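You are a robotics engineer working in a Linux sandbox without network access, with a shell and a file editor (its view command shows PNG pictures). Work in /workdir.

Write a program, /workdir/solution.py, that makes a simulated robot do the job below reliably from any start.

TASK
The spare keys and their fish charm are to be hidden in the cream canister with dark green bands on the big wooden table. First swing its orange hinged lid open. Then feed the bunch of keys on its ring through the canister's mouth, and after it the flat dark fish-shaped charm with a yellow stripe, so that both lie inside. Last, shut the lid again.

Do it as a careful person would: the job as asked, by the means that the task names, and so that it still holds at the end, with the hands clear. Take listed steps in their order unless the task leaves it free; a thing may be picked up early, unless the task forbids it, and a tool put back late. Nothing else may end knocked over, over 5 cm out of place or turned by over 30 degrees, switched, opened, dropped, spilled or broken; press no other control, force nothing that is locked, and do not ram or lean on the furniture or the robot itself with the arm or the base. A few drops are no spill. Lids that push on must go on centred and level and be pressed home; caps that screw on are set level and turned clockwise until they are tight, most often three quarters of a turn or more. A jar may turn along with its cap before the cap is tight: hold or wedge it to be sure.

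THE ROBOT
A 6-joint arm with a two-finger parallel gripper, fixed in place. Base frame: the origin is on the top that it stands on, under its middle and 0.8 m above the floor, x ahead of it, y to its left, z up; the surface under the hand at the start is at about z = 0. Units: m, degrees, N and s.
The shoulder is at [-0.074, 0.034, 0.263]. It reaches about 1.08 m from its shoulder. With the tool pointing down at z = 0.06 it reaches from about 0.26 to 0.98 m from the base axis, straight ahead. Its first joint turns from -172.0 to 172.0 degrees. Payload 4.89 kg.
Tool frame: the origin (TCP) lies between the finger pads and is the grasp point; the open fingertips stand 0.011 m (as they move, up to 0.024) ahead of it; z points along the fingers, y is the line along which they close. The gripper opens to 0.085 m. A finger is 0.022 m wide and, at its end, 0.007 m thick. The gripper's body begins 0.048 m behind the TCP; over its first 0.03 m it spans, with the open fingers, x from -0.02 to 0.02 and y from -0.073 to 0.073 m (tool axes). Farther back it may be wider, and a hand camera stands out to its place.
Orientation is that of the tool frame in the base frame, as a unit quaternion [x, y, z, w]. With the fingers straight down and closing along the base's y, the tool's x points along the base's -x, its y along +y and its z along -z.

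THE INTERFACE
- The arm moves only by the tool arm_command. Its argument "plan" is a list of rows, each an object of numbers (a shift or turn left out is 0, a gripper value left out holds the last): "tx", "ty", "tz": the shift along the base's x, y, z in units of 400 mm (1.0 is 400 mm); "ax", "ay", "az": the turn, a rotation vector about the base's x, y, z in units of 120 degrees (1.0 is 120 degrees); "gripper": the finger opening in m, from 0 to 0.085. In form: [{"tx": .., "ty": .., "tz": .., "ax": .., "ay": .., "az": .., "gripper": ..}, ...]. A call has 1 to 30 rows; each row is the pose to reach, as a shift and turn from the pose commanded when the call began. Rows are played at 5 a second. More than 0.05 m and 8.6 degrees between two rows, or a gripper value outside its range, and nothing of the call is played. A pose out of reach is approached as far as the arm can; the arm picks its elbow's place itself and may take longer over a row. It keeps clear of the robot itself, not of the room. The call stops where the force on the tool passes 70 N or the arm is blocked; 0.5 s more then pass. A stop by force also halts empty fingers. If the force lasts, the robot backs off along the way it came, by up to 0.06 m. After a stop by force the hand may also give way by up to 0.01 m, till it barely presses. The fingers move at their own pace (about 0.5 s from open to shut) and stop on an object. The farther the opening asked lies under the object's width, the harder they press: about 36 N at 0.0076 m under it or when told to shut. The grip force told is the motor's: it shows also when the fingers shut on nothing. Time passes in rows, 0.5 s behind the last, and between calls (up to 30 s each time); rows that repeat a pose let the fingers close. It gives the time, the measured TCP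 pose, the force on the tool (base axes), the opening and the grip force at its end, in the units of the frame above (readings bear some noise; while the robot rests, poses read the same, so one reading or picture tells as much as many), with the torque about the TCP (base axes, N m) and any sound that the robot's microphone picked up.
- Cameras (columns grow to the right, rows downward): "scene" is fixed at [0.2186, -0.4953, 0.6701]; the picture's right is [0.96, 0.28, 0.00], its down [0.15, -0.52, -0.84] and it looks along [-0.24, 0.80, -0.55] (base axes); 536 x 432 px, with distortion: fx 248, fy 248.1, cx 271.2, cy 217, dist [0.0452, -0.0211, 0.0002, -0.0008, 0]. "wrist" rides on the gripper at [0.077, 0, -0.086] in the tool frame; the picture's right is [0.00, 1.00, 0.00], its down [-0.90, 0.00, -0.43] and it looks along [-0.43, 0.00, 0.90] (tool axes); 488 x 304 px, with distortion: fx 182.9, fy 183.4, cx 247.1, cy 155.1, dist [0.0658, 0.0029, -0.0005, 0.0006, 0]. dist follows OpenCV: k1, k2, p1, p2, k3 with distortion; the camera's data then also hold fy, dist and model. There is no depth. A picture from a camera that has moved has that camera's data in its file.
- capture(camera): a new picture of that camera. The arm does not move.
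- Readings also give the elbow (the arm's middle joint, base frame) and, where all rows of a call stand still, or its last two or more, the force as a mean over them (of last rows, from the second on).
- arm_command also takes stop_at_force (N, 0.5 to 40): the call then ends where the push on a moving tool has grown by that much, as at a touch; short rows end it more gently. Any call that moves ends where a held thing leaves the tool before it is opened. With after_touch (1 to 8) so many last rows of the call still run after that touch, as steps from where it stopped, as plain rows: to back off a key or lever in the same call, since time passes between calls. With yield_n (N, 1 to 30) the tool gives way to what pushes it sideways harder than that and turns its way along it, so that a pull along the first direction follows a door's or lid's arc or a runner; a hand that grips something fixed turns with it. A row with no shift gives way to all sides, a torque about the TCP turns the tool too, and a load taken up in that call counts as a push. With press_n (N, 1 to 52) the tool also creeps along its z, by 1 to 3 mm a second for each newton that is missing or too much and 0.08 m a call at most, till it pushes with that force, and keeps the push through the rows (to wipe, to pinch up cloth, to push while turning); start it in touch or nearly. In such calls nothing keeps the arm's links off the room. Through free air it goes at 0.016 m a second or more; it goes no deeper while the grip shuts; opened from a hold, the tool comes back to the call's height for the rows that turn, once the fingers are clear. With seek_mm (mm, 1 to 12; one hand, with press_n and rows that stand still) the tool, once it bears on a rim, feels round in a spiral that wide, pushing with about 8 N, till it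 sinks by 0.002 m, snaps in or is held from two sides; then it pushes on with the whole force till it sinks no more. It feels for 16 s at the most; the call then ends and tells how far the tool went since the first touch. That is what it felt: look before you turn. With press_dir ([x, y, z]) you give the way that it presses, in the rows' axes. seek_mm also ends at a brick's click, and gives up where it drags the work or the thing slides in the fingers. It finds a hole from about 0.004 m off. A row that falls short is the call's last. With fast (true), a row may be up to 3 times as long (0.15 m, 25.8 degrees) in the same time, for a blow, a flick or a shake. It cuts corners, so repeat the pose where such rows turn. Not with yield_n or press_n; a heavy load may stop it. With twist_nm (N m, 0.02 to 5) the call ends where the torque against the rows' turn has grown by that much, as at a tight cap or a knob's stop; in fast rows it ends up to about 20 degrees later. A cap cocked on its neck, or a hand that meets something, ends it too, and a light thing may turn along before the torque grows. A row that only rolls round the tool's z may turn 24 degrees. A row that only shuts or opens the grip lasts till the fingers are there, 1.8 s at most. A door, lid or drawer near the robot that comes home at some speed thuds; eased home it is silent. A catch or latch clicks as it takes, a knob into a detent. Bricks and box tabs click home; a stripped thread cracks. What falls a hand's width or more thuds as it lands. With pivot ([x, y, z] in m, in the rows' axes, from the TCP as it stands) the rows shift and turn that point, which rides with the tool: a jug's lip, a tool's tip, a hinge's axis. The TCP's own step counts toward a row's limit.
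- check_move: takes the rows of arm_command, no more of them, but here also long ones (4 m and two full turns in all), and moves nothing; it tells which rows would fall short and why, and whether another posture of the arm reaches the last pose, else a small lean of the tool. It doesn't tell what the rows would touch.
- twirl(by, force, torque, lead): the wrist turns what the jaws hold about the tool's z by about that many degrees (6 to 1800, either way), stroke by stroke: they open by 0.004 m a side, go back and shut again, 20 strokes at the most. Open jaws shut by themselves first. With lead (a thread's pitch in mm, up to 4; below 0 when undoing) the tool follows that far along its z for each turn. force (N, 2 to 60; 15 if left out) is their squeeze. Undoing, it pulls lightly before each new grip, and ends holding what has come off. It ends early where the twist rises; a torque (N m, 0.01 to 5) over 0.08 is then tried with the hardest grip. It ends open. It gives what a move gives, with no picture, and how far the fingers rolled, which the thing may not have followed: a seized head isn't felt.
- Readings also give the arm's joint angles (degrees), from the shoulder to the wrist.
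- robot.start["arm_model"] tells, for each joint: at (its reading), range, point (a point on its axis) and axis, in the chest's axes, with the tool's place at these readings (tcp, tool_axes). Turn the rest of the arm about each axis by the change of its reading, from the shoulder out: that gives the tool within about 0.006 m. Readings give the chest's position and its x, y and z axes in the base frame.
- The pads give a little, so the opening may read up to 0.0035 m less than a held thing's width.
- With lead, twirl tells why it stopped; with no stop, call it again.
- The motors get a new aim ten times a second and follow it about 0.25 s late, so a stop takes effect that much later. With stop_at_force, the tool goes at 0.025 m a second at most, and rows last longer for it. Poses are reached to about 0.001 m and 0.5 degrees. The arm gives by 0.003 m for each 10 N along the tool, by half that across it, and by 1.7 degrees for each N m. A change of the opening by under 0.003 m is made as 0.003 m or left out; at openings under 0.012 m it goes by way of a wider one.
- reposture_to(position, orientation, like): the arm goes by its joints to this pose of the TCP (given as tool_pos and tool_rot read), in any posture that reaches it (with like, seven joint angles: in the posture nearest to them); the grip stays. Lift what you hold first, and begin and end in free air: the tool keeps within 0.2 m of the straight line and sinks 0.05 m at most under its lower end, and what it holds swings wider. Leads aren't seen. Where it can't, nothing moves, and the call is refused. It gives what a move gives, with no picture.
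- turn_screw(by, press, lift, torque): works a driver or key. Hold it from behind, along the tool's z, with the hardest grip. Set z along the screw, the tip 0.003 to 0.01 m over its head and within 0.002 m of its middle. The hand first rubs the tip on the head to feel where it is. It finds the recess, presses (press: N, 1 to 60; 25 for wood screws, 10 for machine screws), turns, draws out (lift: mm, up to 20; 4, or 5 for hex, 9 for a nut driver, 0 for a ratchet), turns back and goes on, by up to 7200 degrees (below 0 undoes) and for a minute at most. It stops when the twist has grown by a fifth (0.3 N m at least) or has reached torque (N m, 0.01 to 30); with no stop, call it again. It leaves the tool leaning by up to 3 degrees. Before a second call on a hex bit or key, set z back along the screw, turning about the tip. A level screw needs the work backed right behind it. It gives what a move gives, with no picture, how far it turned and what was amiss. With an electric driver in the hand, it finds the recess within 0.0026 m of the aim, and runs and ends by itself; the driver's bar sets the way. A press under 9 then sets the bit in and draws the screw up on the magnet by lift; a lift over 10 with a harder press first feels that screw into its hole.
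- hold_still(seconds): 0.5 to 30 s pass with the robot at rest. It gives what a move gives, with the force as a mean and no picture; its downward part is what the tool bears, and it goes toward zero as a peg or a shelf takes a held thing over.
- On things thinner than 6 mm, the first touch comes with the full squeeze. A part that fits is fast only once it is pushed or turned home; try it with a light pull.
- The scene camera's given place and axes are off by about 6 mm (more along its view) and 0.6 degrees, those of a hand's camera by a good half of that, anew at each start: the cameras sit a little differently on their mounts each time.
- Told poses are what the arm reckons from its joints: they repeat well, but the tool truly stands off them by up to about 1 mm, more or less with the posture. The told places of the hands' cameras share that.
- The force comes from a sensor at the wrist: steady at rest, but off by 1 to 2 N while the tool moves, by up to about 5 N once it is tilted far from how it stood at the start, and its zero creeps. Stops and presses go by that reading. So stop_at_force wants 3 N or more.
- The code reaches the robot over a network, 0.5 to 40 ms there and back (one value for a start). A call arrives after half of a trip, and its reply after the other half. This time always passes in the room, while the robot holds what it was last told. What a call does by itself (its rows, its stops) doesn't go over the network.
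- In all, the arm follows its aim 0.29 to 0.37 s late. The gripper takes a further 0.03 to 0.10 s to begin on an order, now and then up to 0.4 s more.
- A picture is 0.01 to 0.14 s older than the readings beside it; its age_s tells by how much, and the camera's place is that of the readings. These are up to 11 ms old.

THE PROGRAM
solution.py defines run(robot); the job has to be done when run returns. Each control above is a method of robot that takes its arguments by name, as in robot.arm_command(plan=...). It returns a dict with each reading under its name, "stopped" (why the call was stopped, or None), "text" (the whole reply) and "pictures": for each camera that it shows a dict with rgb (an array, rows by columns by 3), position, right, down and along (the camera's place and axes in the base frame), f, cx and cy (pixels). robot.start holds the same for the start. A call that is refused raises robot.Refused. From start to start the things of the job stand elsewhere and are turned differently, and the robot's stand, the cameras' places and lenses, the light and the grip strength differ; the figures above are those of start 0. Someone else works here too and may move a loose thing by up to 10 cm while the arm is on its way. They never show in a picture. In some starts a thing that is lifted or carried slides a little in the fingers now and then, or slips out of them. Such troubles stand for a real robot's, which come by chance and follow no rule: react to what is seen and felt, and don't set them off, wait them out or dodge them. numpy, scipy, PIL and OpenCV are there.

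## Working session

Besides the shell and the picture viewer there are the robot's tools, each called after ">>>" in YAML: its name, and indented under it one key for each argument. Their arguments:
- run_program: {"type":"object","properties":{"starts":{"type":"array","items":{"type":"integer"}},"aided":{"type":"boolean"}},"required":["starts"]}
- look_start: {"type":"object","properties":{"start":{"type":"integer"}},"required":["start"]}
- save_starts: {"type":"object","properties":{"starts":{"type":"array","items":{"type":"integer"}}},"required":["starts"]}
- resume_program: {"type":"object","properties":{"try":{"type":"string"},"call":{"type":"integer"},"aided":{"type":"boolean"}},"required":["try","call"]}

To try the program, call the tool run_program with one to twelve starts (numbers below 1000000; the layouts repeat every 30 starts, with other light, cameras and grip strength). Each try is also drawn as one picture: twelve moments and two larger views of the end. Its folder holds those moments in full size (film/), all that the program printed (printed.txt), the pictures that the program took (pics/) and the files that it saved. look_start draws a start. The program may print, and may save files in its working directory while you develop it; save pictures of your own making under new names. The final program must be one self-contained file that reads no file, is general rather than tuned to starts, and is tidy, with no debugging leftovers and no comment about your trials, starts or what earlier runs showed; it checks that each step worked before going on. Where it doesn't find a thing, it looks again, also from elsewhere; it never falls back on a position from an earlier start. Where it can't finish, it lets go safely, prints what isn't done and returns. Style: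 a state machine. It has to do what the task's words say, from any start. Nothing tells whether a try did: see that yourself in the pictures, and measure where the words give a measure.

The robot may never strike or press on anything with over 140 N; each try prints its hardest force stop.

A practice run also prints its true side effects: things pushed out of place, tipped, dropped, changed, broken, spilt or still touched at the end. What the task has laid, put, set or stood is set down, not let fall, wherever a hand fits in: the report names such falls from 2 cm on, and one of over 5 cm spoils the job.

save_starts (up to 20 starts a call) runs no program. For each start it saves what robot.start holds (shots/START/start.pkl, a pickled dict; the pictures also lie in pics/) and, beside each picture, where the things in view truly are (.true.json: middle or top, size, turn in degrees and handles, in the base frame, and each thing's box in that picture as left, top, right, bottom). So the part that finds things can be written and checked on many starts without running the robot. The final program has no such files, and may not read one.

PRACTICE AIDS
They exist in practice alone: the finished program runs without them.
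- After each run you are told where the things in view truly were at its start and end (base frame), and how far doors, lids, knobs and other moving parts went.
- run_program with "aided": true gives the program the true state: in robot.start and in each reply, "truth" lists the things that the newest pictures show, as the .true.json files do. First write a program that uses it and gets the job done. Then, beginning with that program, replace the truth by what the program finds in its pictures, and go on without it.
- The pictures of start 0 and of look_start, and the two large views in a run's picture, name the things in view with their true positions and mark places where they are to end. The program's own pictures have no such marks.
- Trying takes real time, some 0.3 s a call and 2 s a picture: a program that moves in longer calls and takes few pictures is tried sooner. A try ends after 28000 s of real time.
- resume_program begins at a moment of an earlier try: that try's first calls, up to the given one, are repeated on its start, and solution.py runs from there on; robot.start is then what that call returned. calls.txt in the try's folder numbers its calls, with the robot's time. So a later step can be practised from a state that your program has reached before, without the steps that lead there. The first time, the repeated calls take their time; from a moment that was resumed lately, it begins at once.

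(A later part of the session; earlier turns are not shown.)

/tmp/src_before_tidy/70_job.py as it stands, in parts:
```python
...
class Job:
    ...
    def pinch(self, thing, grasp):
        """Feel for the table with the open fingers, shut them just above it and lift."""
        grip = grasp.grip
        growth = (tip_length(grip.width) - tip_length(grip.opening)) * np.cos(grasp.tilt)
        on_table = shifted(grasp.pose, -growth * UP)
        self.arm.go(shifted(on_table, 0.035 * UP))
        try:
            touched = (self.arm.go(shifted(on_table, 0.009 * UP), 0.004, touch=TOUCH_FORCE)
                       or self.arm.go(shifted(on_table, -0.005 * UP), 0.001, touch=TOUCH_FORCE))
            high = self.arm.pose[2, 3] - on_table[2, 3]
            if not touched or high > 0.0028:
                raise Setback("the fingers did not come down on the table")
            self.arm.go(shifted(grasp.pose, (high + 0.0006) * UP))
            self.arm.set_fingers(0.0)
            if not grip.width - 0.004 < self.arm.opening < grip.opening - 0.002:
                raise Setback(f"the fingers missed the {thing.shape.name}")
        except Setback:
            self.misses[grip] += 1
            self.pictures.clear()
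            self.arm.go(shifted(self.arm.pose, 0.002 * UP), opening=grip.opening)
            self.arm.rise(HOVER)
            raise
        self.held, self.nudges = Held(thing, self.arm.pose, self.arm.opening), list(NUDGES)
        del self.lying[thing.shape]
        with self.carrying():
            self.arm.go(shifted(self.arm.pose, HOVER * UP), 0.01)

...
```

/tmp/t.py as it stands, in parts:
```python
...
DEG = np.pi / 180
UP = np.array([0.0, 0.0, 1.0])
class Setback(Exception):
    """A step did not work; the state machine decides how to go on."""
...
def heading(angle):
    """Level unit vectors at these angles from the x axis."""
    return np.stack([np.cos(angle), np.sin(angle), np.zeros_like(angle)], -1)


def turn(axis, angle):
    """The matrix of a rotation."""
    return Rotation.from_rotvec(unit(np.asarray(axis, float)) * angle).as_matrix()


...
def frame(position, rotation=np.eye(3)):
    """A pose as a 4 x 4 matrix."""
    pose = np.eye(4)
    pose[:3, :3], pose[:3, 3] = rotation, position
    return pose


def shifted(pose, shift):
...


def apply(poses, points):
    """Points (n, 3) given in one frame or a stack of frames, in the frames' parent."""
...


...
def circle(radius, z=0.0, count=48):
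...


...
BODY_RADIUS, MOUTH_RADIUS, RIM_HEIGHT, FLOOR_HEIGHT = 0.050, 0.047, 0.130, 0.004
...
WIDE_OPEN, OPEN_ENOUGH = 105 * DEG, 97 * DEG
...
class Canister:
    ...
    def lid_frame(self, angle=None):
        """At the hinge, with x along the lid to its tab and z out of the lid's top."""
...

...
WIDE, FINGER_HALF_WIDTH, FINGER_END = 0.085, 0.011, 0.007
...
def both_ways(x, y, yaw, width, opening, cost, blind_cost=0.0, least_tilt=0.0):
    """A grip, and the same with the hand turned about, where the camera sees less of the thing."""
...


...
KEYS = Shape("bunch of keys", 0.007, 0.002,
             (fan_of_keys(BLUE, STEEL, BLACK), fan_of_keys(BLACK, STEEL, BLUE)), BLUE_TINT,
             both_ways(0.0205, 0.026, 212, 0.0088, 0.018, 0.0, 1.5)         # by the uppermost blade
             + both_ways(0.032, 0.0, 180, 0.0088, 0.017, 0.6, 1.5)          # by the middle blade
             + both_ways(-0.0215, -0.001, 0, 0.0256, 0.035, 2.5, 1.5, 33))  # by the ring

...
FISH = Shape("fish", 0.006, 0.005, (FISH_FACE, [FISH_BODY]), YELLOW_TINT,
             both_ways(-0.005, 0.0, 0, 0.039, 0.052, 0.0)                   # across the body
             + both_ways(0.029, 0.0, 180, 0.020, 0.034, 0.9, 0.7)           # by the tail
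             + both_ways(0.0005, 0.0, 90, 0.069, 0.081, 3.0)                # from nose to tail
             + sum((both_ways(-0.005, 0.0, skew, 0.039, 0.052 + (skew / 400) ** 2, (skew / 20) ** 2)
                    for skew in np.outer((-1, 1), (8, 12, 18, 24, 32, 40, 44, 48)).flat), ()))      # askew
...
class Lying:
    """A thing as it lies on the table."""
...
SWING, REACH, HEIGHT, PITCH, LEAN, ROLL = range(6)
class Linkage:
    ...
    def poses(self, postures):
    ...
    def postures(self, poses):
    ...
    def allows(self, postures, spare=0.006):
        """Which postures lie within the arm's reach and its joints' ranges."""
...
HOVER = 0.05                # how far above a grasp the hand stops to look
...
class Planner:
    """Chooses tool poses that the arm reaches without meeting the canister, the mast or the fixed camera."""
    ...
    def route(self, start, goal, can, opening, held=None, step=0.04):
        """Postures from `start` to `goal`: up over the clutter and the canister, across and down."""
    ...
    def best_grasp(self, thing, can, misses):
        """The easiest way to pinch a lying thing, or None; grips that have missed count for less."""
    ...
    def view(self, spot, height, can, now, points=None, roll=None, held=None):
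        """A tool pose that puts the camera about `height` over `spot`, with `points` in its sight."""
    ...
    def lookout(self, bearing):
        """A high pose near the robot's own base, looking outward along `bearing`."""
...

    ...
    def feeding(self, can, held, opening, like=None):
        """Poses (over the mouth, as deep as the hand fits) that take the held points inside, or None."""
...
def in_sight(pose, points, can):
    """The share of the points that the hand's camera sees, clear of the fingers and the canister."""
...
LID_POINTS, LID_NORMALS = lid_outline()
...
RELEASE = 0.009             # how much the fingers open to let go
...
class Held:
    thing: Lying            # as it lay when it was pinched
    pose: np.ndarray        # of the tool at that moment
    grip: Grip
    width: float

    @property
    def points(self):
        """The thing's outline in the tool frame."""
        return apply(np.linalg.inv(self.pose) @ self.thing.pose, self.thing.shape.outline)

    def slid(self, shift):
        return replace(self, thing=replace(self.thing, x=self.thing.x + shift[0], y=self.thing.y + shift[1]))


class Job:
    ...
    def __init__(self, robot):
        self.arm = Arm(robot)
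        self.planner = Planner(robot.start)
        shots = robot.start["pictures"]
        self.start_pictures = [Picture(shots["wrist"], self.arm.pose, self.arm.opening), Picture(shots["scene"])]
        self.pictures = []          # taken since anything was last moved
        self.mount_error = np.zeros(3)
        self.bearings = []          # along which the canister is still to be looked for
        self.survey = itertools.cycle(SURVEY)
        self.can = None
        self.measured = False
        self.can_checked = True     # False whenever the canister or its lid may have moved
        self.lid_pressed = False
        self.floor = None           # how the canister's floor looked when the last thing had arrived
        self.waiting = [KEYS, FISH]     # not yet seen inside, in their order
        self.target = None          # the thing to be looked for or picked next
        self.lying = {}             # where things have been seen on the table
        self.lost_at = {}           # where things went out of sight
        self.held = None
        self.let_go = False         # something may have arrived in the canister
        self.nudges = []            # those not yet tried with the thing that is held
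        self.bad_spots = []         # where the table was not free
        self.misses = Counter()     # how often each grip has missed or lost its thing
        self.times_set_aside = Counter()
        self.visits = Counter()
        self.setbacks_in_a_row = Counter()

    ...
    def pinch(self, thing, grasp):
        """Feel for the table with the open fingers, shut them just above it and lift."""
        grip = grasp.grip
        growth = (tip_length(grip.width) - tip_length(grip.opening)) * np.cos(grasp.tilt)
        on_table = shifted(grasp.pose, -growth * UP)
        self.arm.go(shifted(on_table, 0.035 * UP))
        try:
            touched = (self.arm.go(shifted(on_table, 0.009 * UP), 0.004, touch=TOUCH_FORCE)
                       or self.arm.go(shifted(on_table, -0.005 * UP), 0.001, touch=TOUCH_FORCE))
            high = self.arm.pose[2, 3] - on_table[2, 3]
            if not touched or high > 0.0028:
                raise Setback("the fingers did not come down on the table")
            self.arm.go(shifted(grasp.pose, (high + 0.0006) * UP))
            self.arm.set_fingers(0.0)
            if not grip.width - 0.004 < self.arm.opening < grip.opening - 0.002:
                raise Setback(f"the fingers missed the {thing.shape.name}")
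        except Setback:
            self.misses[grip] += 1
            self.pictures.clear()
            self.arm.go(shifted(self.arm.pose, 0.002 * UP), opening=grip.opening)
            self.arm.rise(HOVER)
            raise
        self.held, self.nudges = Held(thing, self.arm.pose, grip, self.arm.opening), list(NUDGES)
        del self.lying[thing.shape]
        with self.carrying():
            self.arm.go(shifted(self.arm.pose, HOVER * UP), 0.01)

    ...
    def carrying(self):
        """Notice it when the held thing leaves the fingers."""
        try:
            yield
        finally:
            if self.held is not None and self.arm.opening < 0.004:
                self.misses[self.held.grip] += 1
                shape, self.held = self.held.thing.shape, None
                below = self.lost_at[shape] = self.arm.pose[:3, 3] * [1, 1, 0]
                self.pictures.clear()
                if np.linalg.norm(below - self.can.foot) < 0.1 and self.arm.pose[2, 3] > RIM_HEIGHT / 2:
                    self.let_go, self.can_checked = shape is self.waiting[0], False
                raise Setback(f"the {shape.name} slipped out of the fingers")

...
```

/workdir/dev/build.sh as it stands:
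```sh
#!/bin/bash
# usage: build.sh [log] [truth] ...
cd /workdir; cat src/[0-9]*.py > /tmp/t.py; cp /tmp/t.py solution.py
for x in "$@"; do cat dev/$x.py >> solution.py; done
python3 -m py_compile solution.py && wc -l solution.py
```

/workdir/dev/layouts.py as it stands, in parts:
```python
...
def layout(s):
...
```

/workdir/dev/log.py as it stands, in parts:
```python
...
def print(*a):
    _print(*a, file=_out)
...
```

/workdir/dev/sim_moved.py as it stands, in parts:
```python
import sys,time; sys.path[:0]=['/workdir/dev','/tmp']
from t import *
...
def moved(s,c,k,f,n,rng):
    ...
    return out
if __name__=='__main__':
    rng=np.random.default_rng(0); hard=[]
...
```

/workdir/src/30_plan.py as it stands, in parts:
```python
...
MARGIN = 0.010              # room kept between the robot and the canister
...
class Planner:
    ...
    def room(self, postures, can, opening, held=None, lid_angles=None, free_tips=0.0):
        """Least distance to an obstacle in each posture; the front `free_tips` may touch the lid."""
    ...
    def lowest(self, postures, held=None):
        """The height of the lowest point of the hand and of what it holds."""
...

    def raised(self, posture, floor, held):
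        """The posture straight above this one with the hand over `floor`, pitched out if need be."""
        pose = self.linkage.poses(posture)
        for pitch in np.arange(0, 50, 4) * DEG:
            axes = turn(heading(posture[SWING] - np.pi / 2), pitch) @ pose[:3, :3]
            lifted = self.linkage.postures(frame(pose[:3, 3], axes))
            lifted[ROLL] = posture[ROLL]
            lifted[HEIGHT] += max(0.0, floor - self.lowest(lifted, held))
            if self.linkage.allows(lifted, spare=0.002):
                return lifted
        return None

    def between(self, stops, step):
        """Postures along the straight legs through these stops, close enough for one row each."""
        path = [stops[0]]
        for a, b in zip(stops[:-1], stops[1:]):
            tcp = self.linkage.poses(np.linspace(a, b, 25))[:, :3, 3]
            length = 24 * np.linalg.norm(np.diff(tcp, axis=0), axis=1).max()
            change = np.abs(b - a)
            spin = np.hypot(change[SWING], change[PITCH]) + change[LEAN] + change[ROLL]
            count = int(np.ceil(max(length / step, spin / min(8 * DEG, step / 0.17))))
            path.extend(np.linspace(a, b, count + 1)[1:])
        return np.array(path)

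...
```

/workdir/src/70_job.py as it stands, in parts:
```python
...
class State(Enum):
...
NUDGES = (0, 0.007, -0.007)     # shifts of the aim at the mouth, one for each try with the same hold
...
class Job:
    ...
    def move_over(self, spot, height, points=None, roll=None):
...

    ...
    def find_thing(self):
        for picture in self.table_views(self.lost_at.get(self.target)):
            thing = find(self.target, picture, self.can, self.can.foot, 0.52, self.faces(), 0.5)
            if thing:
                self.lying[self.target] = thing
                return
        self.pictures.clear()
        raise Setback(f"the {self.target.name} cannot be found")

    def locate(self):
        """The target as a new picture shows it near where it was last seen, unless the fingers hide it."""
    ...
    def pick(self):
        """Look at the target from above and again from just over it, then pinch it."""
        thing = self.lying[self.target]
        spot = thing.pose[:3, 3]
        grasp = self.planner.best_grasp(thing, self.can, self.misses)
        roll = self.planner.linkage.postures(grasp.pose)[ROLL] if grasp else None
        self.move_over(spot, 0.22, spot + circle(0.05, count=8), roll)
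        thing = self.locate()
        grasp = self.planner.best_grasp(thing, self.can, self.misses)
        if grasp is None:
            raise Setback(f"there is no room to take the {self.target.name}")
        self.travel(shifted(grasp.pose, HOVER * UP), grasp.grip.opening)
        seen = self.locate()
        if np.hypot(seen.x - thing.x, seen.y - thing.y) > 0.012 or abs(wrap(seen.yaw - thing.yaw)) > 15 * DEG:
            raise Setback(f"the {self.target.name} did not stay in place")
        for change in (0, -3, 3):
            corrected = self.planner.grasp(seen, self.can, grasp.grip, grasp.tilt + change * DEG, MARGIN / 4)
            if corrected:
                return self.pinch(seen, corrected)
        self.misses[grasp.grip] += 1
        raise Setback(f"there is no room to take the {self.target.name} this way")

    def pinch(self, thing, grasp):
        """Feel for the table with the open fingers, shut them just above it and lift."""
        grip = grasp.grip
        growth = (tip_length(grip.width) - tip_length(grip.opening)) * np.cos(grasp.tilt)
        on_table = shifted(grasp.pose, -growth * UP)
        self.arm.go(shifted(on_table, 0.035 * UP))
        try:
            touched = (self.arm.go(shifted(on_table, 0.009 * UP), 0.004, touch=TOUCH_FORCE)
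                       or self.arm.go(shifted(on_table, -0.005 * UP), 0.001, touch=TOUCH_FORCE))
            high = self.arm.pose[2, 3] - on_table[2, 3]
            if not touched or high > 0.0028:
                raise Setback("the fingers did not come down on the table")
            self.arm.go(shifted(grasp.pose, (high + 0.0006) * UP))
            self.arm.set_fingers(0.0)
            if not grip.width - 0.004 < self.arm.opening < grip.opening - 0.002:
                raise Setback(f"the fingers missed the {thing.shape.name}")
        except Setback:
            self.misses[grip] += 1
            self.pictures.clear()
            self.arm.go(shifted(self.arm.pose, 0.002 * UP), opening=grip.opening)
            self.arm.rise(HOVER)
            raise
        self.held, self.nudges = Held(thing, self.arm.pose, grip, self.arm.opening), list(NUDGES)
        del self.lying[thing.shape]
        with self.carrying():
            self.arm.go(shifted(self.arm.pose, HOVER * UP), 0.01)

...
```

```bash
cd /workdir; python3 - <<'E'
p='src/15_things.py'; s=open(p).read()
new='''             both_ways(0.032, 0.0, 180, 0.0088, 0.017, 0.0, 1.5)            # by the middle blade
             + both_ways(0.0205, 0.026, 212, 0.0088, 0.018, 0.6, 1.5)       # by an outer blade
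'''
old='''             both_ways(0.0205, 0.026, 212, 0.0088, 0.018, 0.0, 1.5)         # by the uppermost blade
             + both_ways(0.032, 0.0, 180, 0.0088, 0.017, 0.6, 1.5)          # by the middle blade
'''
assert old in s; s=s.replace(old,new); open(p,'w').write(s)
p='src/70_job.py'; s=open(p).read()
s=s.replace('''    pose: np.ndarray        # of the tool at that moment
    grip: Grip
''','''    pose: np.ndarray        # of the tool at that moment
''')
s=s.replace("Held(thing, self.arm.pose, grip, self.arm.opening)","Held(thing, self.arm.pose, self.arm.opening)")
s=s.replace('''                self.misses[self.held.grip] += 1
''','')
s=s.replace("self.misses = Counter()     # how often each grip has missed or lost its thing","self.misses = Counter()     # of each grip")
open(p,'w').write(s)
E
dev/build.sh log
cat > dev/sim5.py <<'E'
# things scattered widely: is there always a way?
import sys,time; sys.path[:0]=['/workdir/dev','/tmp']
from t import *
from layouts import layout
from sim_moved import moved
from multiprocessing import Pool
def one(s):
    rng=np.random.default_rng(s+int(sys.argv[2])); d,c,k,f=layout(s); P=Planner(d); cnt=Counter()
    cans=[Canister(*c)]+moved(s,c,k,f,2,rng)
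    for i in range(int(sys.argv[1])):
        can=replace(cans[i%3],angle=WIDE_OPEN); shape,base=(KEYS,k) if i%4 else (FISH,f)
        r=rng.uniform(0.05,0.2); a=rng.uniform(0,7); T=Lying(shape,base[0]+r*np.cos(a),base[1]+r*np.sin(a),rng.uniform(0,7))
        if np.hypot(T.x-can.x,T.y-can.y)<0.1 or np.hypot(T.x,T.y)<0.22: continue
        top=can.foot+RIM_HEIGHT*UP; pts=np.concatenate([top+circle(0.055,count=8),apply(can.lid_frame(),LID_POINTS[::12])])
        pose=P.view(top,0.24,can,P.lookout(np.arctan2(can.y,can.x)),pts,rng.uniform(-2,2)); home=pose; out=[]
        def travel(name,goal,op,held=None):
            nonlocal pose
            try: P.route(pose,goal,can,op,held)
            except Setback: out.append('ROUTE '+name)
            pose=goal
        cnt['n']+=1
        try:
            sp=T.pose[:3,3]
            travel('lost',P.view(sp*[1,1,0],0.32,can,pose,sp+circle(0.12,count=8)),0.0)
            if rng.random()<0.5: pose=home
            g=P.best_grasp(T,can,Counter())
            v=P.view(sp,0.22,can,pose,sp+circle(0.05,count=8),P.linkage.postures(g.pose)[ROLL] if g else None)
            vis=in_sight(v,apply(T.pose,T.shape.outline),can)
            if vis<0.9: out.append('VIS')
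            travel('view',v,0.0)
            if g is None:
                g2=P.best_grasp(T,replace(can,angle=0.0),Counter()); out.append('SHUTFIRST' if g2 else 'NOGRASP')
            else:
                travel('hover',shifted(g.pose,HOVER*UP),g.grip.opening)
                h=Held(T,g.pose,g.grip.width); w=P.feeding(can,h.points,h.width+RELEASE)
                if w is None: out.append('NOFEED')
                else: travel('over',w[0],h.width,h.points)
        except Setback as e: out.append(str(e))
        for o in out: cnt[o]+=1
        if [o for o in out if o!='SHUTFIRST']: print(s,i,shape.name[:5],'at %.3f %.3f yaw %.0f'%(T.x,T.y,T.yaw/DEG),'moved %.2f'%r,'hub %.2f can %.2f'%(np.linalg.norm(T.pose[:2,3]-P.linkage.hub[:2]),np.hypot(T.x-can.x,T.y-can.y)),out,flush=True)
    return cnt
if __name__=='__main__': print(sum(Pool(2).map(one,range(30),1),Counter()))
E
export OMP_NUM_THREADS=1 OPENBLAS_NUM_THREADS=1; time python3 dev/sim5.py 16 0
```

```text
1668 solution.py
2 4 fish at 0.798 0.650 yaw 189 moved 0.10 hub 0.98 can 0.23 ['NOFEED']
3 0 fish at 0.605 0.693 yaw 207 moved 0.07 hub 0.88 can 0.13 ['VIS', 'ROUTE hover']
3 3 bunch at 0.156 0.266 yaw 189 moved 0.18 hub 0.28 can 0.52 ['ROUTE hover']
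2 12 fish at 0.801 0.732 yaw 8 moved 0.14 hub 1.04 can 0.28 ['NOGRASP']
4 0 fish at 0.143 0.943 yaw 373 moved 0.11 hub 0.95 can 0.17 ['NOFEED']
5 12 fish at 0.082 0.875 yaw 78 moved 0.11 hub 0.88 can 0.16 ['NOFEED']
8 0 fish at 0.638 0.726 yaw 43 moved 0.12 hub 0.93 can 0.18 ['VIS', 'NOFEED']
12 0 fish at 0.736 0.670 yaw 359 moved 0.15 hub 0.95 can 0.33 ['NOFEED']
15 7 bunch at 0.193 0.369 yaw 227 moved 0.17 hub 0.39 can 0.25 ['ROUTE view']
14 14 bunch at 0.191 0.279 yaw 230 moved 0.13 hub 0.31 can 0.42 ['ROUTE hover', 'ROUTE over']
15 15 bunch at -0.071 0.260 yaw 334 moved 0.17 hub 0.29 can 0.46 ['ROUTE view', 'ROUTE hover', 'ROUTE over']
17 0 fish at 0.039 0.944 yaw 242 moved 0.05 hub 0.94 can 0.23 ['NOFEED']
16 8 fish at -0.078 1.095 yaw 262 moved 0.16 hub 1.10 can 0.23 ['NOGRASP']
17 4 fish at -0.087 1.008 yaw 397 moved 0.18 hub 1.02 can 0.29 ['NOGRASP']
16 12 fish at 0.177 1.047 yaw 324 moved 0.14 hub 1.05 can 0.18 ['NOGRASP']
17 5 bunch at 0.086 0.343 yaw 206 moved 0.15 hub 0.34 can 0.39 ['ROUTE view']
17 6 bunch at 0.082 0.370 yaw 217 moved 0.12 hub 0.37 can 0.35 ['ROUTE view']
18 4 fish at 0.817 0.781 yaw 151 moved 0.19 hub 1.09 can 0.37 ['NOGRASP']
17 13 bunch at 0.124 0.354 yaw 293 moved 0.14 hub 0.36 can 0.40 ['ROUTE view']
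21 14 bunch at 0.170 0.300 yaw 289 moved 0.19 hub 0.32 can 0.36 ['ROUTE hover', 'ROUTE over']
24 4 fish at 0.184 0.980 yaw 187 moved 0.16 hub 0.99 can 0.29 ['NOFEED']
25 3 bunch at 0.231 0.271 yaw 224 moved 0.07 hub 0.32 can 0.31 ['ROUTE hover', 'ROUTE over']
26 3 bunch at 0.116 0.271 yaw 374 moved 0.19 hub 0.28 can 0.45 ['ROUTE over']
26 9 bunch at 0.056 0.283 yaw 195 moved 0.16 hub 0.28 can 0.43 ['ROUTE view', 'ROUTE over']
25 14 bunch at 0.072 0.292 yaw 138 moved 0.17 hub 0.29 can 0.40 ['ROUTE over']
26 15 bunch at 0.050 0.254 yaw 253 moved 0.19 hub 0.25 can 0.46 ['ROUTE hover', 'ROUTE over']
28 0 fish at 0.594 0.657 yaw 208 moved 0.10 hub 0.85 can 0.21 ['NOFEED']
Counter({'n': 445, 'NOFEED': 8, 'ROUTE over': 8, 'ROUTE hover': 7, 'ROUTE view': 6, 'NOGRASP': 5, 'SHUTFIRST': 2, 'VIS': 2})
real	4m6.832s
user	7m8.167s
sys	0m55.222s
```

```bash
cd /workdir; python3 - <<'E'
p='src/30_plan.py'; s=open(p).read()
old=s[s.index("    def raised(self"):s.index("    def between(self")]
new='''    def raised(self, posture, floor, held):
        """The posture above this one with the hand over `floor`.

        Far out, the tool is pitched to stay within reach; close in, it is taken outward to keep the elbow off the mast.
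        """
        pose = self.linkage.poses(posture)
        for pitch in np.arange(0, 50, 4) * DEG:
            axes = turn(heading(posture[SWING] - np.pi / 2), pitch) @ pose[:3, :3]
            lifted = self.linkage.postures(frame(pose[:3, 3], axes))
            lifted[ROLL] = posture[ROLL]
            lifted[HEIGHT] += max(0.0, floor - self.lowest(lifted, held))
            if self.linkage.allows(lifted, spare=0.002):
                outward = lifted + np.outer(np.arange(0, 0.2, 0.01), np.eye(6)[REACH])
                return outward[np.argmax(self.room(outward, None, WIDE) > 2.5 * MARGIN)]
        return None

'''
s=s.replace(old,new); open(p,'w').write(s)
E
dev/build.sh log; export OMP_NUM_THREADS=1 OPENBLAS_NUM_THREADS=1; time python3 dev/sim5.py 16 0 2>&1 | grep -v "fish at.*NOGRASP"
```

```text
1672 solution.py
2 4 fish at 0.798 0.650 yaw 189 moved 0.10 hub 0.98 can 0.23 ['NOFEED']
3 0 fish at 0.605 0.693 yaw 207 moved 0.07 hub 0.88 can 0.13 ['VIS', 'ROUTE hover']
4 0 fish at 0.143 0.943 yaw 373 moved 0.11 hub 0.95 can 0.17 ['NOFEED']
5 12 fish at 0.082 0.875 yaw 78 moved 0.11 hub 0.88 can 0.16 ['NOFEED']
8 0 fish at 0.638 0.726 yaw 43 moved 0.12 hub 0.93 can 0.18 ['VIS', 'NOFEED']
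12 0 fish at 0.736 0.670 yaw 359 moved 0.15 hub 0.95 can 0.33 ['NOFEED']
17 0 fish at 0.039 0.944 yaw 242 moved 0.05 hub 0.94 can 0.23 ['NOFEED']
24 4 fish at 0.184 0.980 yaw 187 moved 0.16 hub 0.99 can 0.29 ['NOFEED']
28 0 fish at 0.594 0.657 yaw 208 moved 0.10 hub 0.85 can 0.21 ['NOFEED']
Counter({'n': 445, 'NOFEED': 8, 'NOGRASP': 5, 'SHUTFIRST': 2, 'VIS': 2, 'ROUTE hover': 1})
real	5m3.887s
user	8m50.248s
sys	1m10.215s
```

```bash
cd /workdir; python3 - <<'E'
p='src/70_job.py'; s=open(p).read()
old='''        self.move_over(spot, 0.22, spot + circle(0.05, count=8), roll)
        thing = self.locate()
        grasp = self.planner.best_grasp(thing, self.can, self.misses)
        if grasp is None:
            raise Setback(f"there is no room to take the {self.target.name}")
        self.travel(shifted(grasp.pose, HOVER * UP), grasp.grip.opening)
'''
new='''        height = 0.22 + 0.03 * (self.setbacks_in_a_row[State.PICK] // 2 % 3)
        self.move_over(spot, height, spot + circle(0.05, count=8), roll)
        thing = self.locate()
        grasp = self.planner.best_grasp(thing, self.can, self.misses)
        if grasp is None:
            raise Setback(f"there is no room to take the {self.target.name}")
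        self.misses[grasp.grip] += 1        # taken back once it holds
        self.travel(shifted(grasp.pose, HOVER * UP), grasp.grip.opening)
'''
assert old in s; s=s.replace(old,new)
old='''        self.misses[grasp.grip] += 1
        raise Setback(f"there is no room to take the {self.target.name} this way")'''
new='''        raise Setback(f"there is no room to take the {self.target.name} this way")'''
assert old in s; s=s.replace(old,new)
old='''            self.misses[grip] += 1
            self.pictures.clear()
'''
new='''            self.pictures.clear()
'''
assert old in s; s=s.replace(old,new)
old='''        self.held, self.nudges = Held(thing, self.arm.pose, self.arm.opening), list(NUDGES)
'''
new='''        self.misses[grip] -= 1
'''+old
assert old in s; s=s.replace(old,new)
s=s.replace("self.misses = Counter()     # of each grip","self.misses = Counter()     # tries with each grip that came to nothing")
open(p,'w').write(s)
E
dev/build.sh log; awk 'length>120' src/*.py; sed -n 1,200p runs/030_start56/calls.txt | sed -n 55,66p
```

```text
1673 solution.py
55 110.8 s arm_command
56 111.8 s arm_command
57 113.1 s arm_command
58 115.3 s arm_command
59 116.1 s arm_command
60 118.3 s arm_command
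61 119.9 s arm_command
62 121.0 s arm_command
63 121.0 s capture
64 152.0 s arm_command
```

>>> run_program:
  starts: [56,90,91,92,93,94,95,96,97,98,99,116]
  aided: true

```text
start 56: the program ran to its end; ended at 200 s after 89 calls; force stops 0; side effects: none; picture: runs/031_start56/film.png
truly, at the start (base frame, m): tea canister lid middle [0.036, 0.712, 0.134], turned to -0.0 degrees (shut 0.0, open 110.0); bunch of keys middle [0.045, 0.444, 0.003], turned -54.0 degrees; tea canister middle [0.036, 0.711, 0.065], turned 170.0 degrees; fish magnet middle [0.0, 0.843, 0.003], turned -90.0 degrees
truly, at the end (base frame, m): tea canister lid middle [0.038, 0.712, 0.134], turned to -0.0 degrees (shut 0.0, open 110.0); tea canister middle [0.038, 0.711, 0.065], turned 168.0 degrees; cork middle [-0.08, 0.48, 0.015], turned -90.0 degrees; walnut middle [-0.2, 0.543, 0.016], turned -147.0 degrees; shelled walnut middle [-0.22, 0.68, 0.006], turned -90.0 degrees; shelled walnut middle [-0.22, 0.716, 0.006], turned -90.0 degrees; walnut middle [-0.2, 0.5, 0.016], turned -97.0 degrees; shelled walnut middle [-0.256, 0.68, 0.006], turned -90.0 degrees; walnut middle [-0.245, 0.544, 0.016], turned 80.0 degrees; shelled walnut middle [-0.256, 0.716, 0.006], turned -90.0 degrees; walnut middle [-0.245, 0.501, 0.015], turned 103.0 degrees; shelled walnut middle [-0.292, 0.68, 0.006], turned -90.0 degrees; shelled walnut middle [-0.292, 0.716, 0.006], turned -90.0 degrees; steel catch bowl middle [-0.26, 0.87, 0.023], turned -166.0 degrees
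truly, parts that move: tea canister lid turns from 0 (shut) to 110 (open) degrees: -0 at the start, -0 to 106.4 on the way, -0 at the end

start 90: the program ran to its end; ended at 249 s after 102 calls; force stops 0; side effects: none; picture: runs/031_start90/film.png
truly, at the start (base frame, m): tea canister lid middle [0.426, 0.492, 0.134], turned to -0.0 degrees (shut 0.0, open 110.0); bunch of keys middle [0.409, 0.317, 0.003], turned 67.0 degrees; tea canister middle [0.426, 0.491, 0.065], turned 156.0 degrees; fish magnet middle [0.667, 0.596, 0.003], turned -135.0 degrees
truly, at the end (base frame, m): tea canister lid middle [0.426, 0.492, 0.134], turned to -0.0 degrees (shut 0.0, open 110.0); tea canister middle [0.426, 0.491, 0.065], turned 155.0 degrees; cork middle [0.353, 0.396, 0.015], turned -135.0 degrees; walnut middle [0.313, 0.526, 0.016], turned 168.0 degrees; walnut middle [0.282, 0.495, 0.016], turned -142.0 degrees; walnut middle [0.282, 0.558, 0.016], turned 35.0 degrees; walnut middle [0.251, 0.527, 0.015], turned 58.0 degrees; shelled walnut middle [0.396, 0.636, 0.006], turned -135.0 degrees; shelled walnut middle [0.421, 0.662, 0.006], turned -135.0 degrees; shelled walnut middle [0.37, 0.662, 0.006], turned -135.0 degrees; pomegranate middle [0.142, 0.395, 0.034], turned -66.0 degrees; shelled walnut middle [0.396, 0.687, 0.006], turned -135.0 degrees; shelled walnut middle [0.345, 0.687, 0.006], turned -135.0 degrees; shelled walnut middle [0.37, 0.713, 0.006], turned -135.0 degrees; brass pestle middle [0.272, 0.739, 0.075], turned -135.0 degrees; pomegranate middle [0.079, 0.459, 0.034], turned 81.0 degrees
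truly, parts that move: tea canister lid turns from 0 (shut) to 110 (open) degrees: -0 at the start, -0 to 105.4 on the way, -0 at the end
MOVED call 38 t 95 pick bunch of keys [0.409, 0.317] 65.0 -> [0.412, 0.32] 68.0 tool [0.42 0.35 0.03] [0.42 0.35 0.07]
PICK: the bunch of keys slipped out of the fingers

start 91: the program ran to its end; ended at 206 s after 88 calls; force stops 0; side effects: none; picture: runs/031_start91/film.png
truly, at the start (base frame, m): tea canister lid middle [0.468, -0.526, 0.134], turned to -0.0 degrees (shut 0.0, open 110.0); bunch of keys middle [0.267, -0.448, 0.003], turned -4.0 degrees; tea canister middle [0.469, -0.525, 0.065], turned -57.0 degrees; fish magnet middle [0.596, -0.667, 0.003], turned 135.0 degrees
truly, at the end (base frame, m): tea canister lid middle [0.467, -0.526, 0.134], turned to -0.0 degrees (shut 0.0, open 110.0); tea canister middle [0.468, -0.526, 0.065], turned -57.0 degrees; cork middle [0.396, -0.354, 0.015], turned 135.0 degrees; walnut middle [0.525, -0.313, 0.016], turned 78.0 degrees; shelled walnut middle [0.662, -0.421, 0.006], turned 135.0 degrees; walnut middle [0.495, -0.282, 0.016], turned 128.0 degrees; walnut middle [0.557, -0.282, 0.016], turned -55.0 degrees; walnut middle [0.527, -0.251, 0.015], turned -32.0 degrees; steel catch bowl middle [0.799, -0.502, 0.023], turned 59.0 degrees; pomegranate middle [0.395, -0.142, 0.034], turned -156.0 degrees; ripe tomato middle [0.851, -0.639, 0.023], turned 119.0 degrees; brass mortar middle [0.707, -0.156, 0.031], turned 135.0 degrees
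truly, parts that move: tea canister lid turns from 0 (shut) to 110 (open) degrees: -0 at the start, -0 to 107.6 on the way, -0 at the end

start 92: the program ran to its end; ended at 261 s after 108 calls; force stops 0; side effects: none; picture: runs/031_start92/film.png
truly, at the start (base frame, m): tea canister lid middle [0.588, 0.546, 0.134], turned to -0.0 degrees (shut 0.0, open 110.0); bunch of keys middle [0.46, 0.502, 0.003], turned 18.0 degrees; tea canister middle [0.589, 0.545, 0.065], turned -152.0 degrees; fish magnet middle [0.702, 0.632, 0.003], turned -135.0 degrees; cork middle [0.389, 0.431, 0.015], turned -135.0 degrees; walnut middle [0.348, 0.561, 0.016], turned 168.0 degrees; walnut middle [0.318, 0.53, 0.016], turned -142.0 degrees; walnut middle [0.317, 0.593, 0.016], turned 35.0 degrees; walnut middle [0.287, 0.563, 0.015], turned 58.0 degrees; shelled walnut middle [0.431, 0.672, 0.006], turned -135.0 degrees; pomegranate middle [0.177, 0.43, 0.034], turned -66.0 degrees; shelled walnut middle [0.405, 0.697, 0.006], turned -135.0 degrees; shelled walnut middle [0.456, 0.697, 0.006], turned -135.0 degrees; shelled walnut middle [0.431, 0.722, 0.006], turned -135.0 degrees; shelled walnut middle [0.38, 0.722, 0.006], turned -135.0 degrees; brass pestle middle [0.307, 0.774, 0.075], turned -135.0 degrees
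truly, at the end (base frame, m): tea canister lid middle [0.588, 0.546, 0.134], turned to -0.0 degrees (shut 0.0, open 110.0); tea canister middle [0.589, 0.545, 0.065], turned -151.0 degrees; cork middle [0.389, 0.431, 0.015], turned -135.0 degrees; shelled walnut middle [0.431, 0.672, 0.006], turned -135.0 degrees; shelled walnut middle [0.456, 0.697, 0.006], turned -135.0 degrees; walnut middle [0.348, 0.561, 0.016], turned 168.0 degrees; walnut middle [0.318, 0.53, 0.016], turned -142.0 degrees; walnut middle [0.317, 0.593, 0.016], turned 35.0 degrees; walnut middle [0.287, 0.563, 0.015], turned 58.0 degrees; steel catch bowl middle [0.537, 0.834, 0.023], turned 149.0 degrees; brass pestle middle [0.307, 0.774, 0.075], turned -135.0 degrees
truly, parts that move: tea canister lid turns from 0 (shut) to 110 (open) degrees: -0 at the start, -0 to 105.2 on the way, -0 at the end

start 93: the program ran to its end; ended at 297 s after 140 calls; force stops 0; side effects: none; picture: runs/031_start93/film.png
truly, at the start (base frame, m): tea canister lid middle [0.579, 0.565, 0.134], turned to -0.0 degrees (shut 0.0, open 110.0); bunch of keys middle [0.262, 0.417, 0.003], turned 23.0 degrees; tea canister middle [0.579, 0.567, 0.065], turned -14.0 degrees; fish magnet middle [0.667, 0.667, 0.003], turned -135.0 degrees
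truly, at the end (base frame, m): tea canister lid middle [0.579, 0.565, 0.134], turned to -0.0 degrees (shut 0.0, open 110.0); tea canister middle [0.579, 0.566, 0.065], turned -14.0 degrees; shelled walnut middle [0.421, 0.732, 0.006], turned -135.0 degrees; shelled walnut middle [0.396, 0.707, 0.006], turned -135.0 degrees; shelled walnut middle [0.396, 0.758, 0.006], turned -135.0 degrees; shelled walnut middle [0.37, 0.732, 0.006], turned -135.0 degrees; steel catch bowl middle [0.502, 0.87, 0.023], turned 149.0 degrees; walnut middle [0.313, 0.596, 0.016], turned 168.0 degrees; shelled walnut middle [0.37, 0.783, 0.006], turned -135.0 degrees; cork middle [0.353, 0.467, 0.015], turned -135.0 degrees; shelled walnut middle [0.345, 0.758, 0.006], turned -135.0 degrees; walnut middle [0.282, 0.628, 0.016], turned 35.0 degrees; walnut middle [0.282, 0.565, 0.016], turned -142.0 degrees; ripe tomato middle [0.638, 0.922, 0.023], turned -151.0 degrees; walnut middle [0.251, 0.598, 0.015], turned 58.0 degrees; brass pestle middle [0.272, 0.81, 0.075], turned -135.0 degrees
truly, parts that move: tea canister lid turns from 0 (shut) to 110 (open) degrees: -0 at the start, -0 to 107 on the way, -0 at the end
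MOVED call 54 t 130 pick bunch of keys [0.262, 0.417] 23.0 -> [0.219, 0.386] 37.0 tool [0.29 0.43 0.07] [0.29 0.43 0.06]
MOVED call 55 t 132 pick bunch of keys [0.219, 0.386] 37.0 -> [0.186, 0.363] 39.0 tool [0.29 0.43 0.06] [0.29 0.43 0.03]
PICK: the fingers missed the bunch of keys
MOVED call 70 t 157 pick bunch of keys [0.186, 0.364] 39.0 -> [0.188, 0.383] 38.0 tool [0.19 0.4  0.02] [0.18 0.4  0.08]
PICK: the bunch of keys slipped out of the fingers
PICK: the fingers did not come down on the table

start 94: the program ran to its end; ended at 245 s after 102 calls; force stops 0; side effects: none; picture: runs/031_start94/film.png
truly, at the start (base frame, m): tea canister lid middle [0.126, 0.771, 0.134], turned to -0.0 degrees (shut 0.0, open 110.0); bunch of keys middle [0.091, 0.565, 0.003], turned -34.0 degrees; tea canister middle [0.125, 0.772, 0.065], turned 56.0 degrees; fish magnet middle [0.05, 0.893, 0.003], turned -90.0 degrees
truly, at the end (base frame, m): tea canister lid middle [0.125, 0.771, 0.134], turned to -0.0 degrees (shut 0.0, open 110.0); tea canister middle [0.124, 0.771, 0.065], turned 55.0 degrees; cork middle [-0.03, 0.53, 0.015], turned -90.0 degrees; walnut middle [-0.15, 0.593, 0.016], turned -147.0 degrees; steel catch bowl middle [-0.21, 0.92, 0.023], turned -166.0 degrees; walnut middle [-0.15, 0.55, 0.016], turned -97.0 degrees; walnut middle [-0.195, 0.593, 0.016], turned 80.0 degrees; walnut middle [-0.195, 0.55, 0.015], turned 103.0 degrees
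truly, parts that move: tea canister lid turns from 0 (shut) to 110 (open) degrees: -0 at the start, -0 to 106.9 on the way, -0 at the end

start 95: the program ran to its end; ended at 243 s after 101 calls; force stops 0; side effects: none; picture: runs/031_start95/film.png
truly, at the start (base frame, m): tea canister lid middle [0.025, 0.729, 0.134], turned to -0.0 degrees (shut 0.0, open 110.0); bunch of keys middle [0.087, 0.525, 0.003], turned 169.0 degrees; tea canister middle [0.025, 0.73, 0.065], turned -16.0 degrees; fish magnet middle [0.0, 0.943, 0.003], turned -90.0 degrees; cork middle [-0.08, 0.58, 0.015], turned -90.0 degrees
truly, at the end (base frame, m): tea canister lid middle [0.025, 0.73, 0.134], turned to -0.0 degrees (shut 0.0, open 110.0); cork middle [-0.08, 0.58, 0.015], turned -90.0 degrees; shelled walnut middle [-0.22, 0.78, 0.006], turned -90.0 degrees; shelled walnut middle [-0.22, 0.816, 0.006], turned -90.0 degrees; walnut middle [-0.2, 0.643, 0.016], turned -147.0 degrees; walnut middle [-0.2, 0.6, 0.016], turned -97.0 degrees; shelled walnut middle [-0.256, 0.78, 0.006], turned -90.0 degrees; shelled walnut middle [-0.256, 0.816, 0.006], turned -90.0 degrees; walnut middle [-0.245, 0.644, 0.016], turned 80.0 degrees; shelled walnut middle [-0.292, 0.78, 0.006], turned -90.0 degrees; walnut middle [-0.245, 0.601, 0.015], turned 103.0 degrees; shelled walnut middle [-0.292, 0.816, 0.006], turned -90.0 degrees; steel catch bowl middle [-0.26, 0.97, 0.023], turned -166.0 degrees
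truly, parts that move: tea canister lid turns from 0 (shut) to 110 (open) degrees: -0 at the start, -0 to 104.9 on the way, -0 at the end

start 96: the program ran to its end; ended at 188 s after 85 calls; force stops 0; side effects: none; picture: runs/031_start96/film.png
truly, at the start (base frame, m): tea canister lid middle [0.448, 0.479, 0.134], turned to -0.0 degrees (shut 0.0, open 110.0); bunch of keys middle [0.599, 0.384, 0.003], turned -46.0 degrees; tea canister middle [0.447, 0.479, 0.065], turned 40.0 degrees; fish magnet middle [0.632, 0.561, 0.003], turned -135.0 degrees
truly, at the end (base frame, m): tea canister lid middle [0.449, 0.478, 0.134], turned to -0.0 degrees (shut 0.0, open 110.0); shelled walnut middle [0.386, 0.626, 0.006], turned -135.0 degrees; walnut middle [0.277, 0.49, 0.016], turned 168.0 degrees; shelled walnut middle [0.36, 0.652, 0.006], turned -135.0 degrees; walnut middle [0.246, 0.522, 0.016], turned 35.0 degrees; walnut middle [0.247, 0.459, 0.016], turned -142.0 degrees; cork middle [0.318, 0.361, 0.015], turned -135.0 degrees; walnut middle [0.216, 0.492, 0.015], turned 58.0 degrees; brass pestle middle [0.237, 0.704, 0.075], turned -135.0 degrees; steel catch bowl middle [0.467, 0.764, 0.023], turned 149.0 degrees; brass mortar middle [0.12, 0.672, 0.031], turned -135.0 degrees; pomegranate middle [0.107, 0.36, 0.034], turned -66.0 degrees; ripe tomato middle [0.603, 0.816, 0.023], turned -151.0 degrees; pomegranate middle [0.044, 0.424, 0.034], turned 81.0 degrees; ripe tomato middle [0.555, 0.864, 0.024], turned -176.0 degrees
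truly, parts that move: tea canister lid turns from 0 (shut) to 110 (open) degrees: -0 at the start, -0 to 107.6 on the way, -0 at the end

start 97: the program ran to its end; ended at 197 s after 83 calls; force stops 0; side effects: none; picture: runs/031_start97/film.png
truly, at the start (base frame, m): tea canister lid middle [0.06, 0.549, 0.134], turned to -0.0 degrees (shut 0.0, open 110.0); bunch of keys middle [0.097, 0.754, 0.003], turned -107.0 degrees; tea canister middle [0.059, 0.549, 0.065], turned 80.0 degrees; fish magnet middle [0.0, 0.893, 0.003], turned -90.0 degrees
truly, at the end (base frame, m): tea canister lid middle [0.06, 0.551, 0.134], turned to -0.0 degrees (shut 0.0, open 110.0); tea canister middle [0.059, 0.551, 0.065], turned 80.0 degrees; cork middle [-0.08, 0.53, 0.015], turned -90.0 degrees; walnut middle [-0.2, 0.55, 0.016], turned -97.0 degrees; walnut middle [-0.245, 0.551, 0.015], turned 103.0 degrees; pomegranate middle [-0.229, 0.38, 0.034], turned -21.0 degrees; shelled walnut middle [-0.22, 0.73, 0.006], turned -90.0 degrees; shelled walnut middle [-0.22, 0.766, 0.006], turned -90.0 degrees; shelled walnut middle [-0.256, 0.73, 0.006], turned -90.0 degrees; pomegranate middle [-0.229, 0.293, 0.035], turned 50.0 degrees; shelled walnut middle [-0.256, 0.766, 0.006], turned -90.0 degrees; pomegranate middle [-0.319, 0.381, 0.034], turned 126.0 degrees; shelled walnut middle [-0.292, 0.766, 0.006], turned -90.0 degrees
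truly, parts that move: tea canister lid turns from 0 (shut) to 110 (open) degrees: -0 at the start, -0 to 105.6 on the way, -0 at the end

start 98: the program ran to its end; ended at 227 s after 97 calls; force stops 0; side effects: none; picture: runs/031_start98/film.png
truly, at the start (base frame, m): tea canister lid middle [0.513, 0.59, 0.134], turned to -0.0 degrees (shut 0.0, open 110.0); bunch of keys middle [0.356, 0.357, 0.003], turned -160.0 degrees; tea canister middle [0.513, 0.591, 0.065], turned -39.0 degrees; fish magnet middle [0.738, 0.667, 0.003], turned -135.0 degrees; pomegranate middle [0.212, 0.466, 0.034], turned -66.0 degrees; cork middle [0.424, 0.467, 0.015], turned -135.0 degrees; walnut middle [0.353, 0.565, 0.016], turned -142.0 degrees; pomegranate middle [0.151, 0.405, 0.035], turned 5.0 degrees; walnut middle [0.383, 0.596, 0.016], turned 168.0 degrees; walnut middle [0.322, 0.598, 0.015], turned 58.0 degrees; pomegranate middle [0.15, 0.53, 0.034], turned 81.0 degrees; walnut middle [0.352, 0.628, 0.016], turned 35.0 degrees
truly, at the end (base frame, m): tea canister lid middle [0.515, 0.593, 0.134], turned to -0.0 degrees (shut 0.0, open 110.0); tea canister middle [0.515, 0.593, 0.065], turned -40.0 degrees; shelled walnut middle [0.466, 0.707, 0.006], turned -135.0 degrees; shelled walnut middle [0.492, 0.732, 0.006], turned -135.0 degrees; shelled walnut middle [0.441, 0.732, 0.006], turned -135.0 degrees; shelled walnut middle [0.466, 0.758, 0.006], turned -135.0 degrees; walnut middle [0.383, 0.596, 0.016], turned 168.0 degrees; shelled walnut middle [0.415, 0.758, 0.006], turned -135.0 degrees; shelled walnut middle [0.441, 0.783, 0.006], turned -135.0 degrees; walnut middle [0.352, 0.628, 0.016], turned 35.0 degrees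; walnut middle [0.353, 0.565, 0.016], turned -142.0 degrees; cork middle [0.424, 0.467, 0.015], turned -135.0 degrees; walnut middle [0.322, 0.598, 0.015], turned 58.0 degrees; brass pestle middle [0.343, 0.81, 0.075], turned -135.0 degrees; steel catch bowl middle [0.573, 0.87, 0.023], turned 149.0 degrees; ripe tomato middle [0.709, 0.922, 0.023], turned -151.0 degrees
truly, parts that move: tea canister lid turns from 0 (shut) to 110 (open) degrees: -0 at the start, -0 to 105.9 on the way, -0 at the end
MOVED call 31 t 73 pick bunch of keys [0.356, 0.357] -160.0 -> [0.366, 0.301] -161.0 tool [0.33 0.35 0.07] [0.33 0.35 0.06]
PICK: the fingers missed the bunch of keys

start 99: the program ran to its end; ended at 223 s after 100 calls; force stops 0; side effects: none; picture: runs/031_start99/film.png
truly, at the start (base frame, m): tea canister lid middle [0.512, -0.411, 0.134], turned to -0.0 degrees (shut 0.0, open 110.0); bunch of keys middle [0.316, -0.501, 0.003], turned -125.0 degrees; tea canister middle [0.513, -0.411, 0.065], turned -107.0 degrees; fish magnet middle [0.526, -0.596, 0.003], turned 135.0 degrees; brass pestle middle [0.668, -0.202, 0.075], turned 135.0 degrees; brass mortar middle [0.636, -0.085, 0.031], turned 135.0 degrees; walnut cracker lever middle [0.72, 0.196, 0.213], turned to 98.0 degrees (shut 0.0, open 100.0); walnut middle [0.487, -0.211, 0.016], turned -55.0 degrees
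truly, at the end (base frame, m): tea canister lid middle [0.513, -0.41, 0.134], turned to -0.0 degrees (shut 0.0, open 110.0); shelled walnut middle [0.591, -0.35, 0.006], turned 135.0 degrees; shelled walnut middle [0.565, -0.325, 0.006], turned 135.0 degrees; shelled walnut middle [0.616, -0.325, 0.006], turned 135.0 degrees; shelled walnut middle [0.591, -0.3, 0.006], turned 135.0 degrees; shelled walnut middle [0.642, -0.3, 0.006], turned 135.0 degrees; steel catch bowl middle [0.728, -0.431, 0.023], turned 59.0 degrees; shelled walnut middle [0.616, -0.274, 0.006], turned 135.0 degrees; brass pestle middle [0.668, -0.202, 0.075], turned 135.0 degrees; walnut middle [0.455, -0.242, 0.016], turned 78.0 degrees; walnut middle [0.487, -0.211, 0.016], turned -55.0 degrees; ripe tomato middle [0.78, -0.568, 0.023], turned 119.0 degrees; walnut middle [0.424, -0.212, 0.016], turned 128.0 degrees; walnut middle [0.456, -0.181, 0.015], turned -32.0 degrees; ripe tomato middle [0.829, -0.52, 0.024], turned 94.0 degrees; cork middle [0.325, -0.283, 0.015], turned 135.0 degrees
truly, parts that move: tea canister lid turns from 0 (shut) to 110 (open) degrees: -0 at the start, -0 to 105 on the way, -0 at the end; walnut cracker lever turns from 0 (shut) to 100 (open) degrees: 98 at the start, 98 to 98 on the way, 98 at the end
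MOVED call 34 t 81 pick bunch of keys [0.316, -0.501] -125.0 -> [0.282, -0.456] -119.0 tool [ 0.3  -0.53  0.07] [ 0.3  -0.53  0.06]
MOVED call 35 t 83 pick bunch of keys [0.282, -0.456] -119.0 -> [0.276, -0.447] -119.0 tool [ 0.3  -0.53  0.06] [ 0.3  -0.53  0.03]
PICK: the fingers missed the bunch of keys

start 116: the program ran to its end; ended at 209 s after 89 calls; force stops 0; side effects: none; picture: runs/031_start116/film.png
truly, at the start (base frame, m): tea canister lid middle [0.036, 0.712, 0.134], turned to -0.0 degrees (shut 0.0, open 110.0); bunch of keys middle [0.045, 0.444, 0.003], turned -54.0 degrees; tea canister middle [0.036, 0.711, 0.065], turned 170.0 degrees; fish magnet middle [0.0, 0.843, 0.003], turned -90.0 degrees
truly, at the end (base frame, m): tea canister lid middle [0.036, 0.714, 0.134], turned to -0.0 degrees (shut 0.0, open 110.0); tea canister middle [0.036, 0.713, 0.065], turned 170.0 degrees; cork middle [-0.08, 0.48, 0.015], turned -90.0 degrees; walnut middle [-0.2, 0.543, 0.016], turned -147.0 degrees; shelled walnut middle [-0.22, 0.68, 0.006], turned -90.0 degrees; shelled walnut middle [-0.22, 0.716, 0.006], turned -90.0 degrees; walnut middle [-0.2, 0.5, 0.016], turned -97.0 degrees; shelled walnut middle [-0.256, 0.68, 0.006], turned -90.0 degrees; walnut middle [-0.245, 0.544, 0.016], turned 80.0 degrees; shelled walnut middle [-0.256, 0.716, 0.006], turned -90.0 degrees; walnut middle [-0.245, 0.501, 0.015], turned 103.0 degrees; shelled walnut middle [-0.292, 0.68, 0.006], turned -90.0 degrees; shelled walnut middle [-0.292, 0.716, 0.006], turned -90.0 degrees; steel catch bowl middle [-0.26, 0.87, 0.023], turned -166.0 degrees
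truly, parts that move: tea canister lid turns from 0 (shut) to 110 (open) degrees: -0 at the start, -0 to 107.1 on the way, -0 at the end
```

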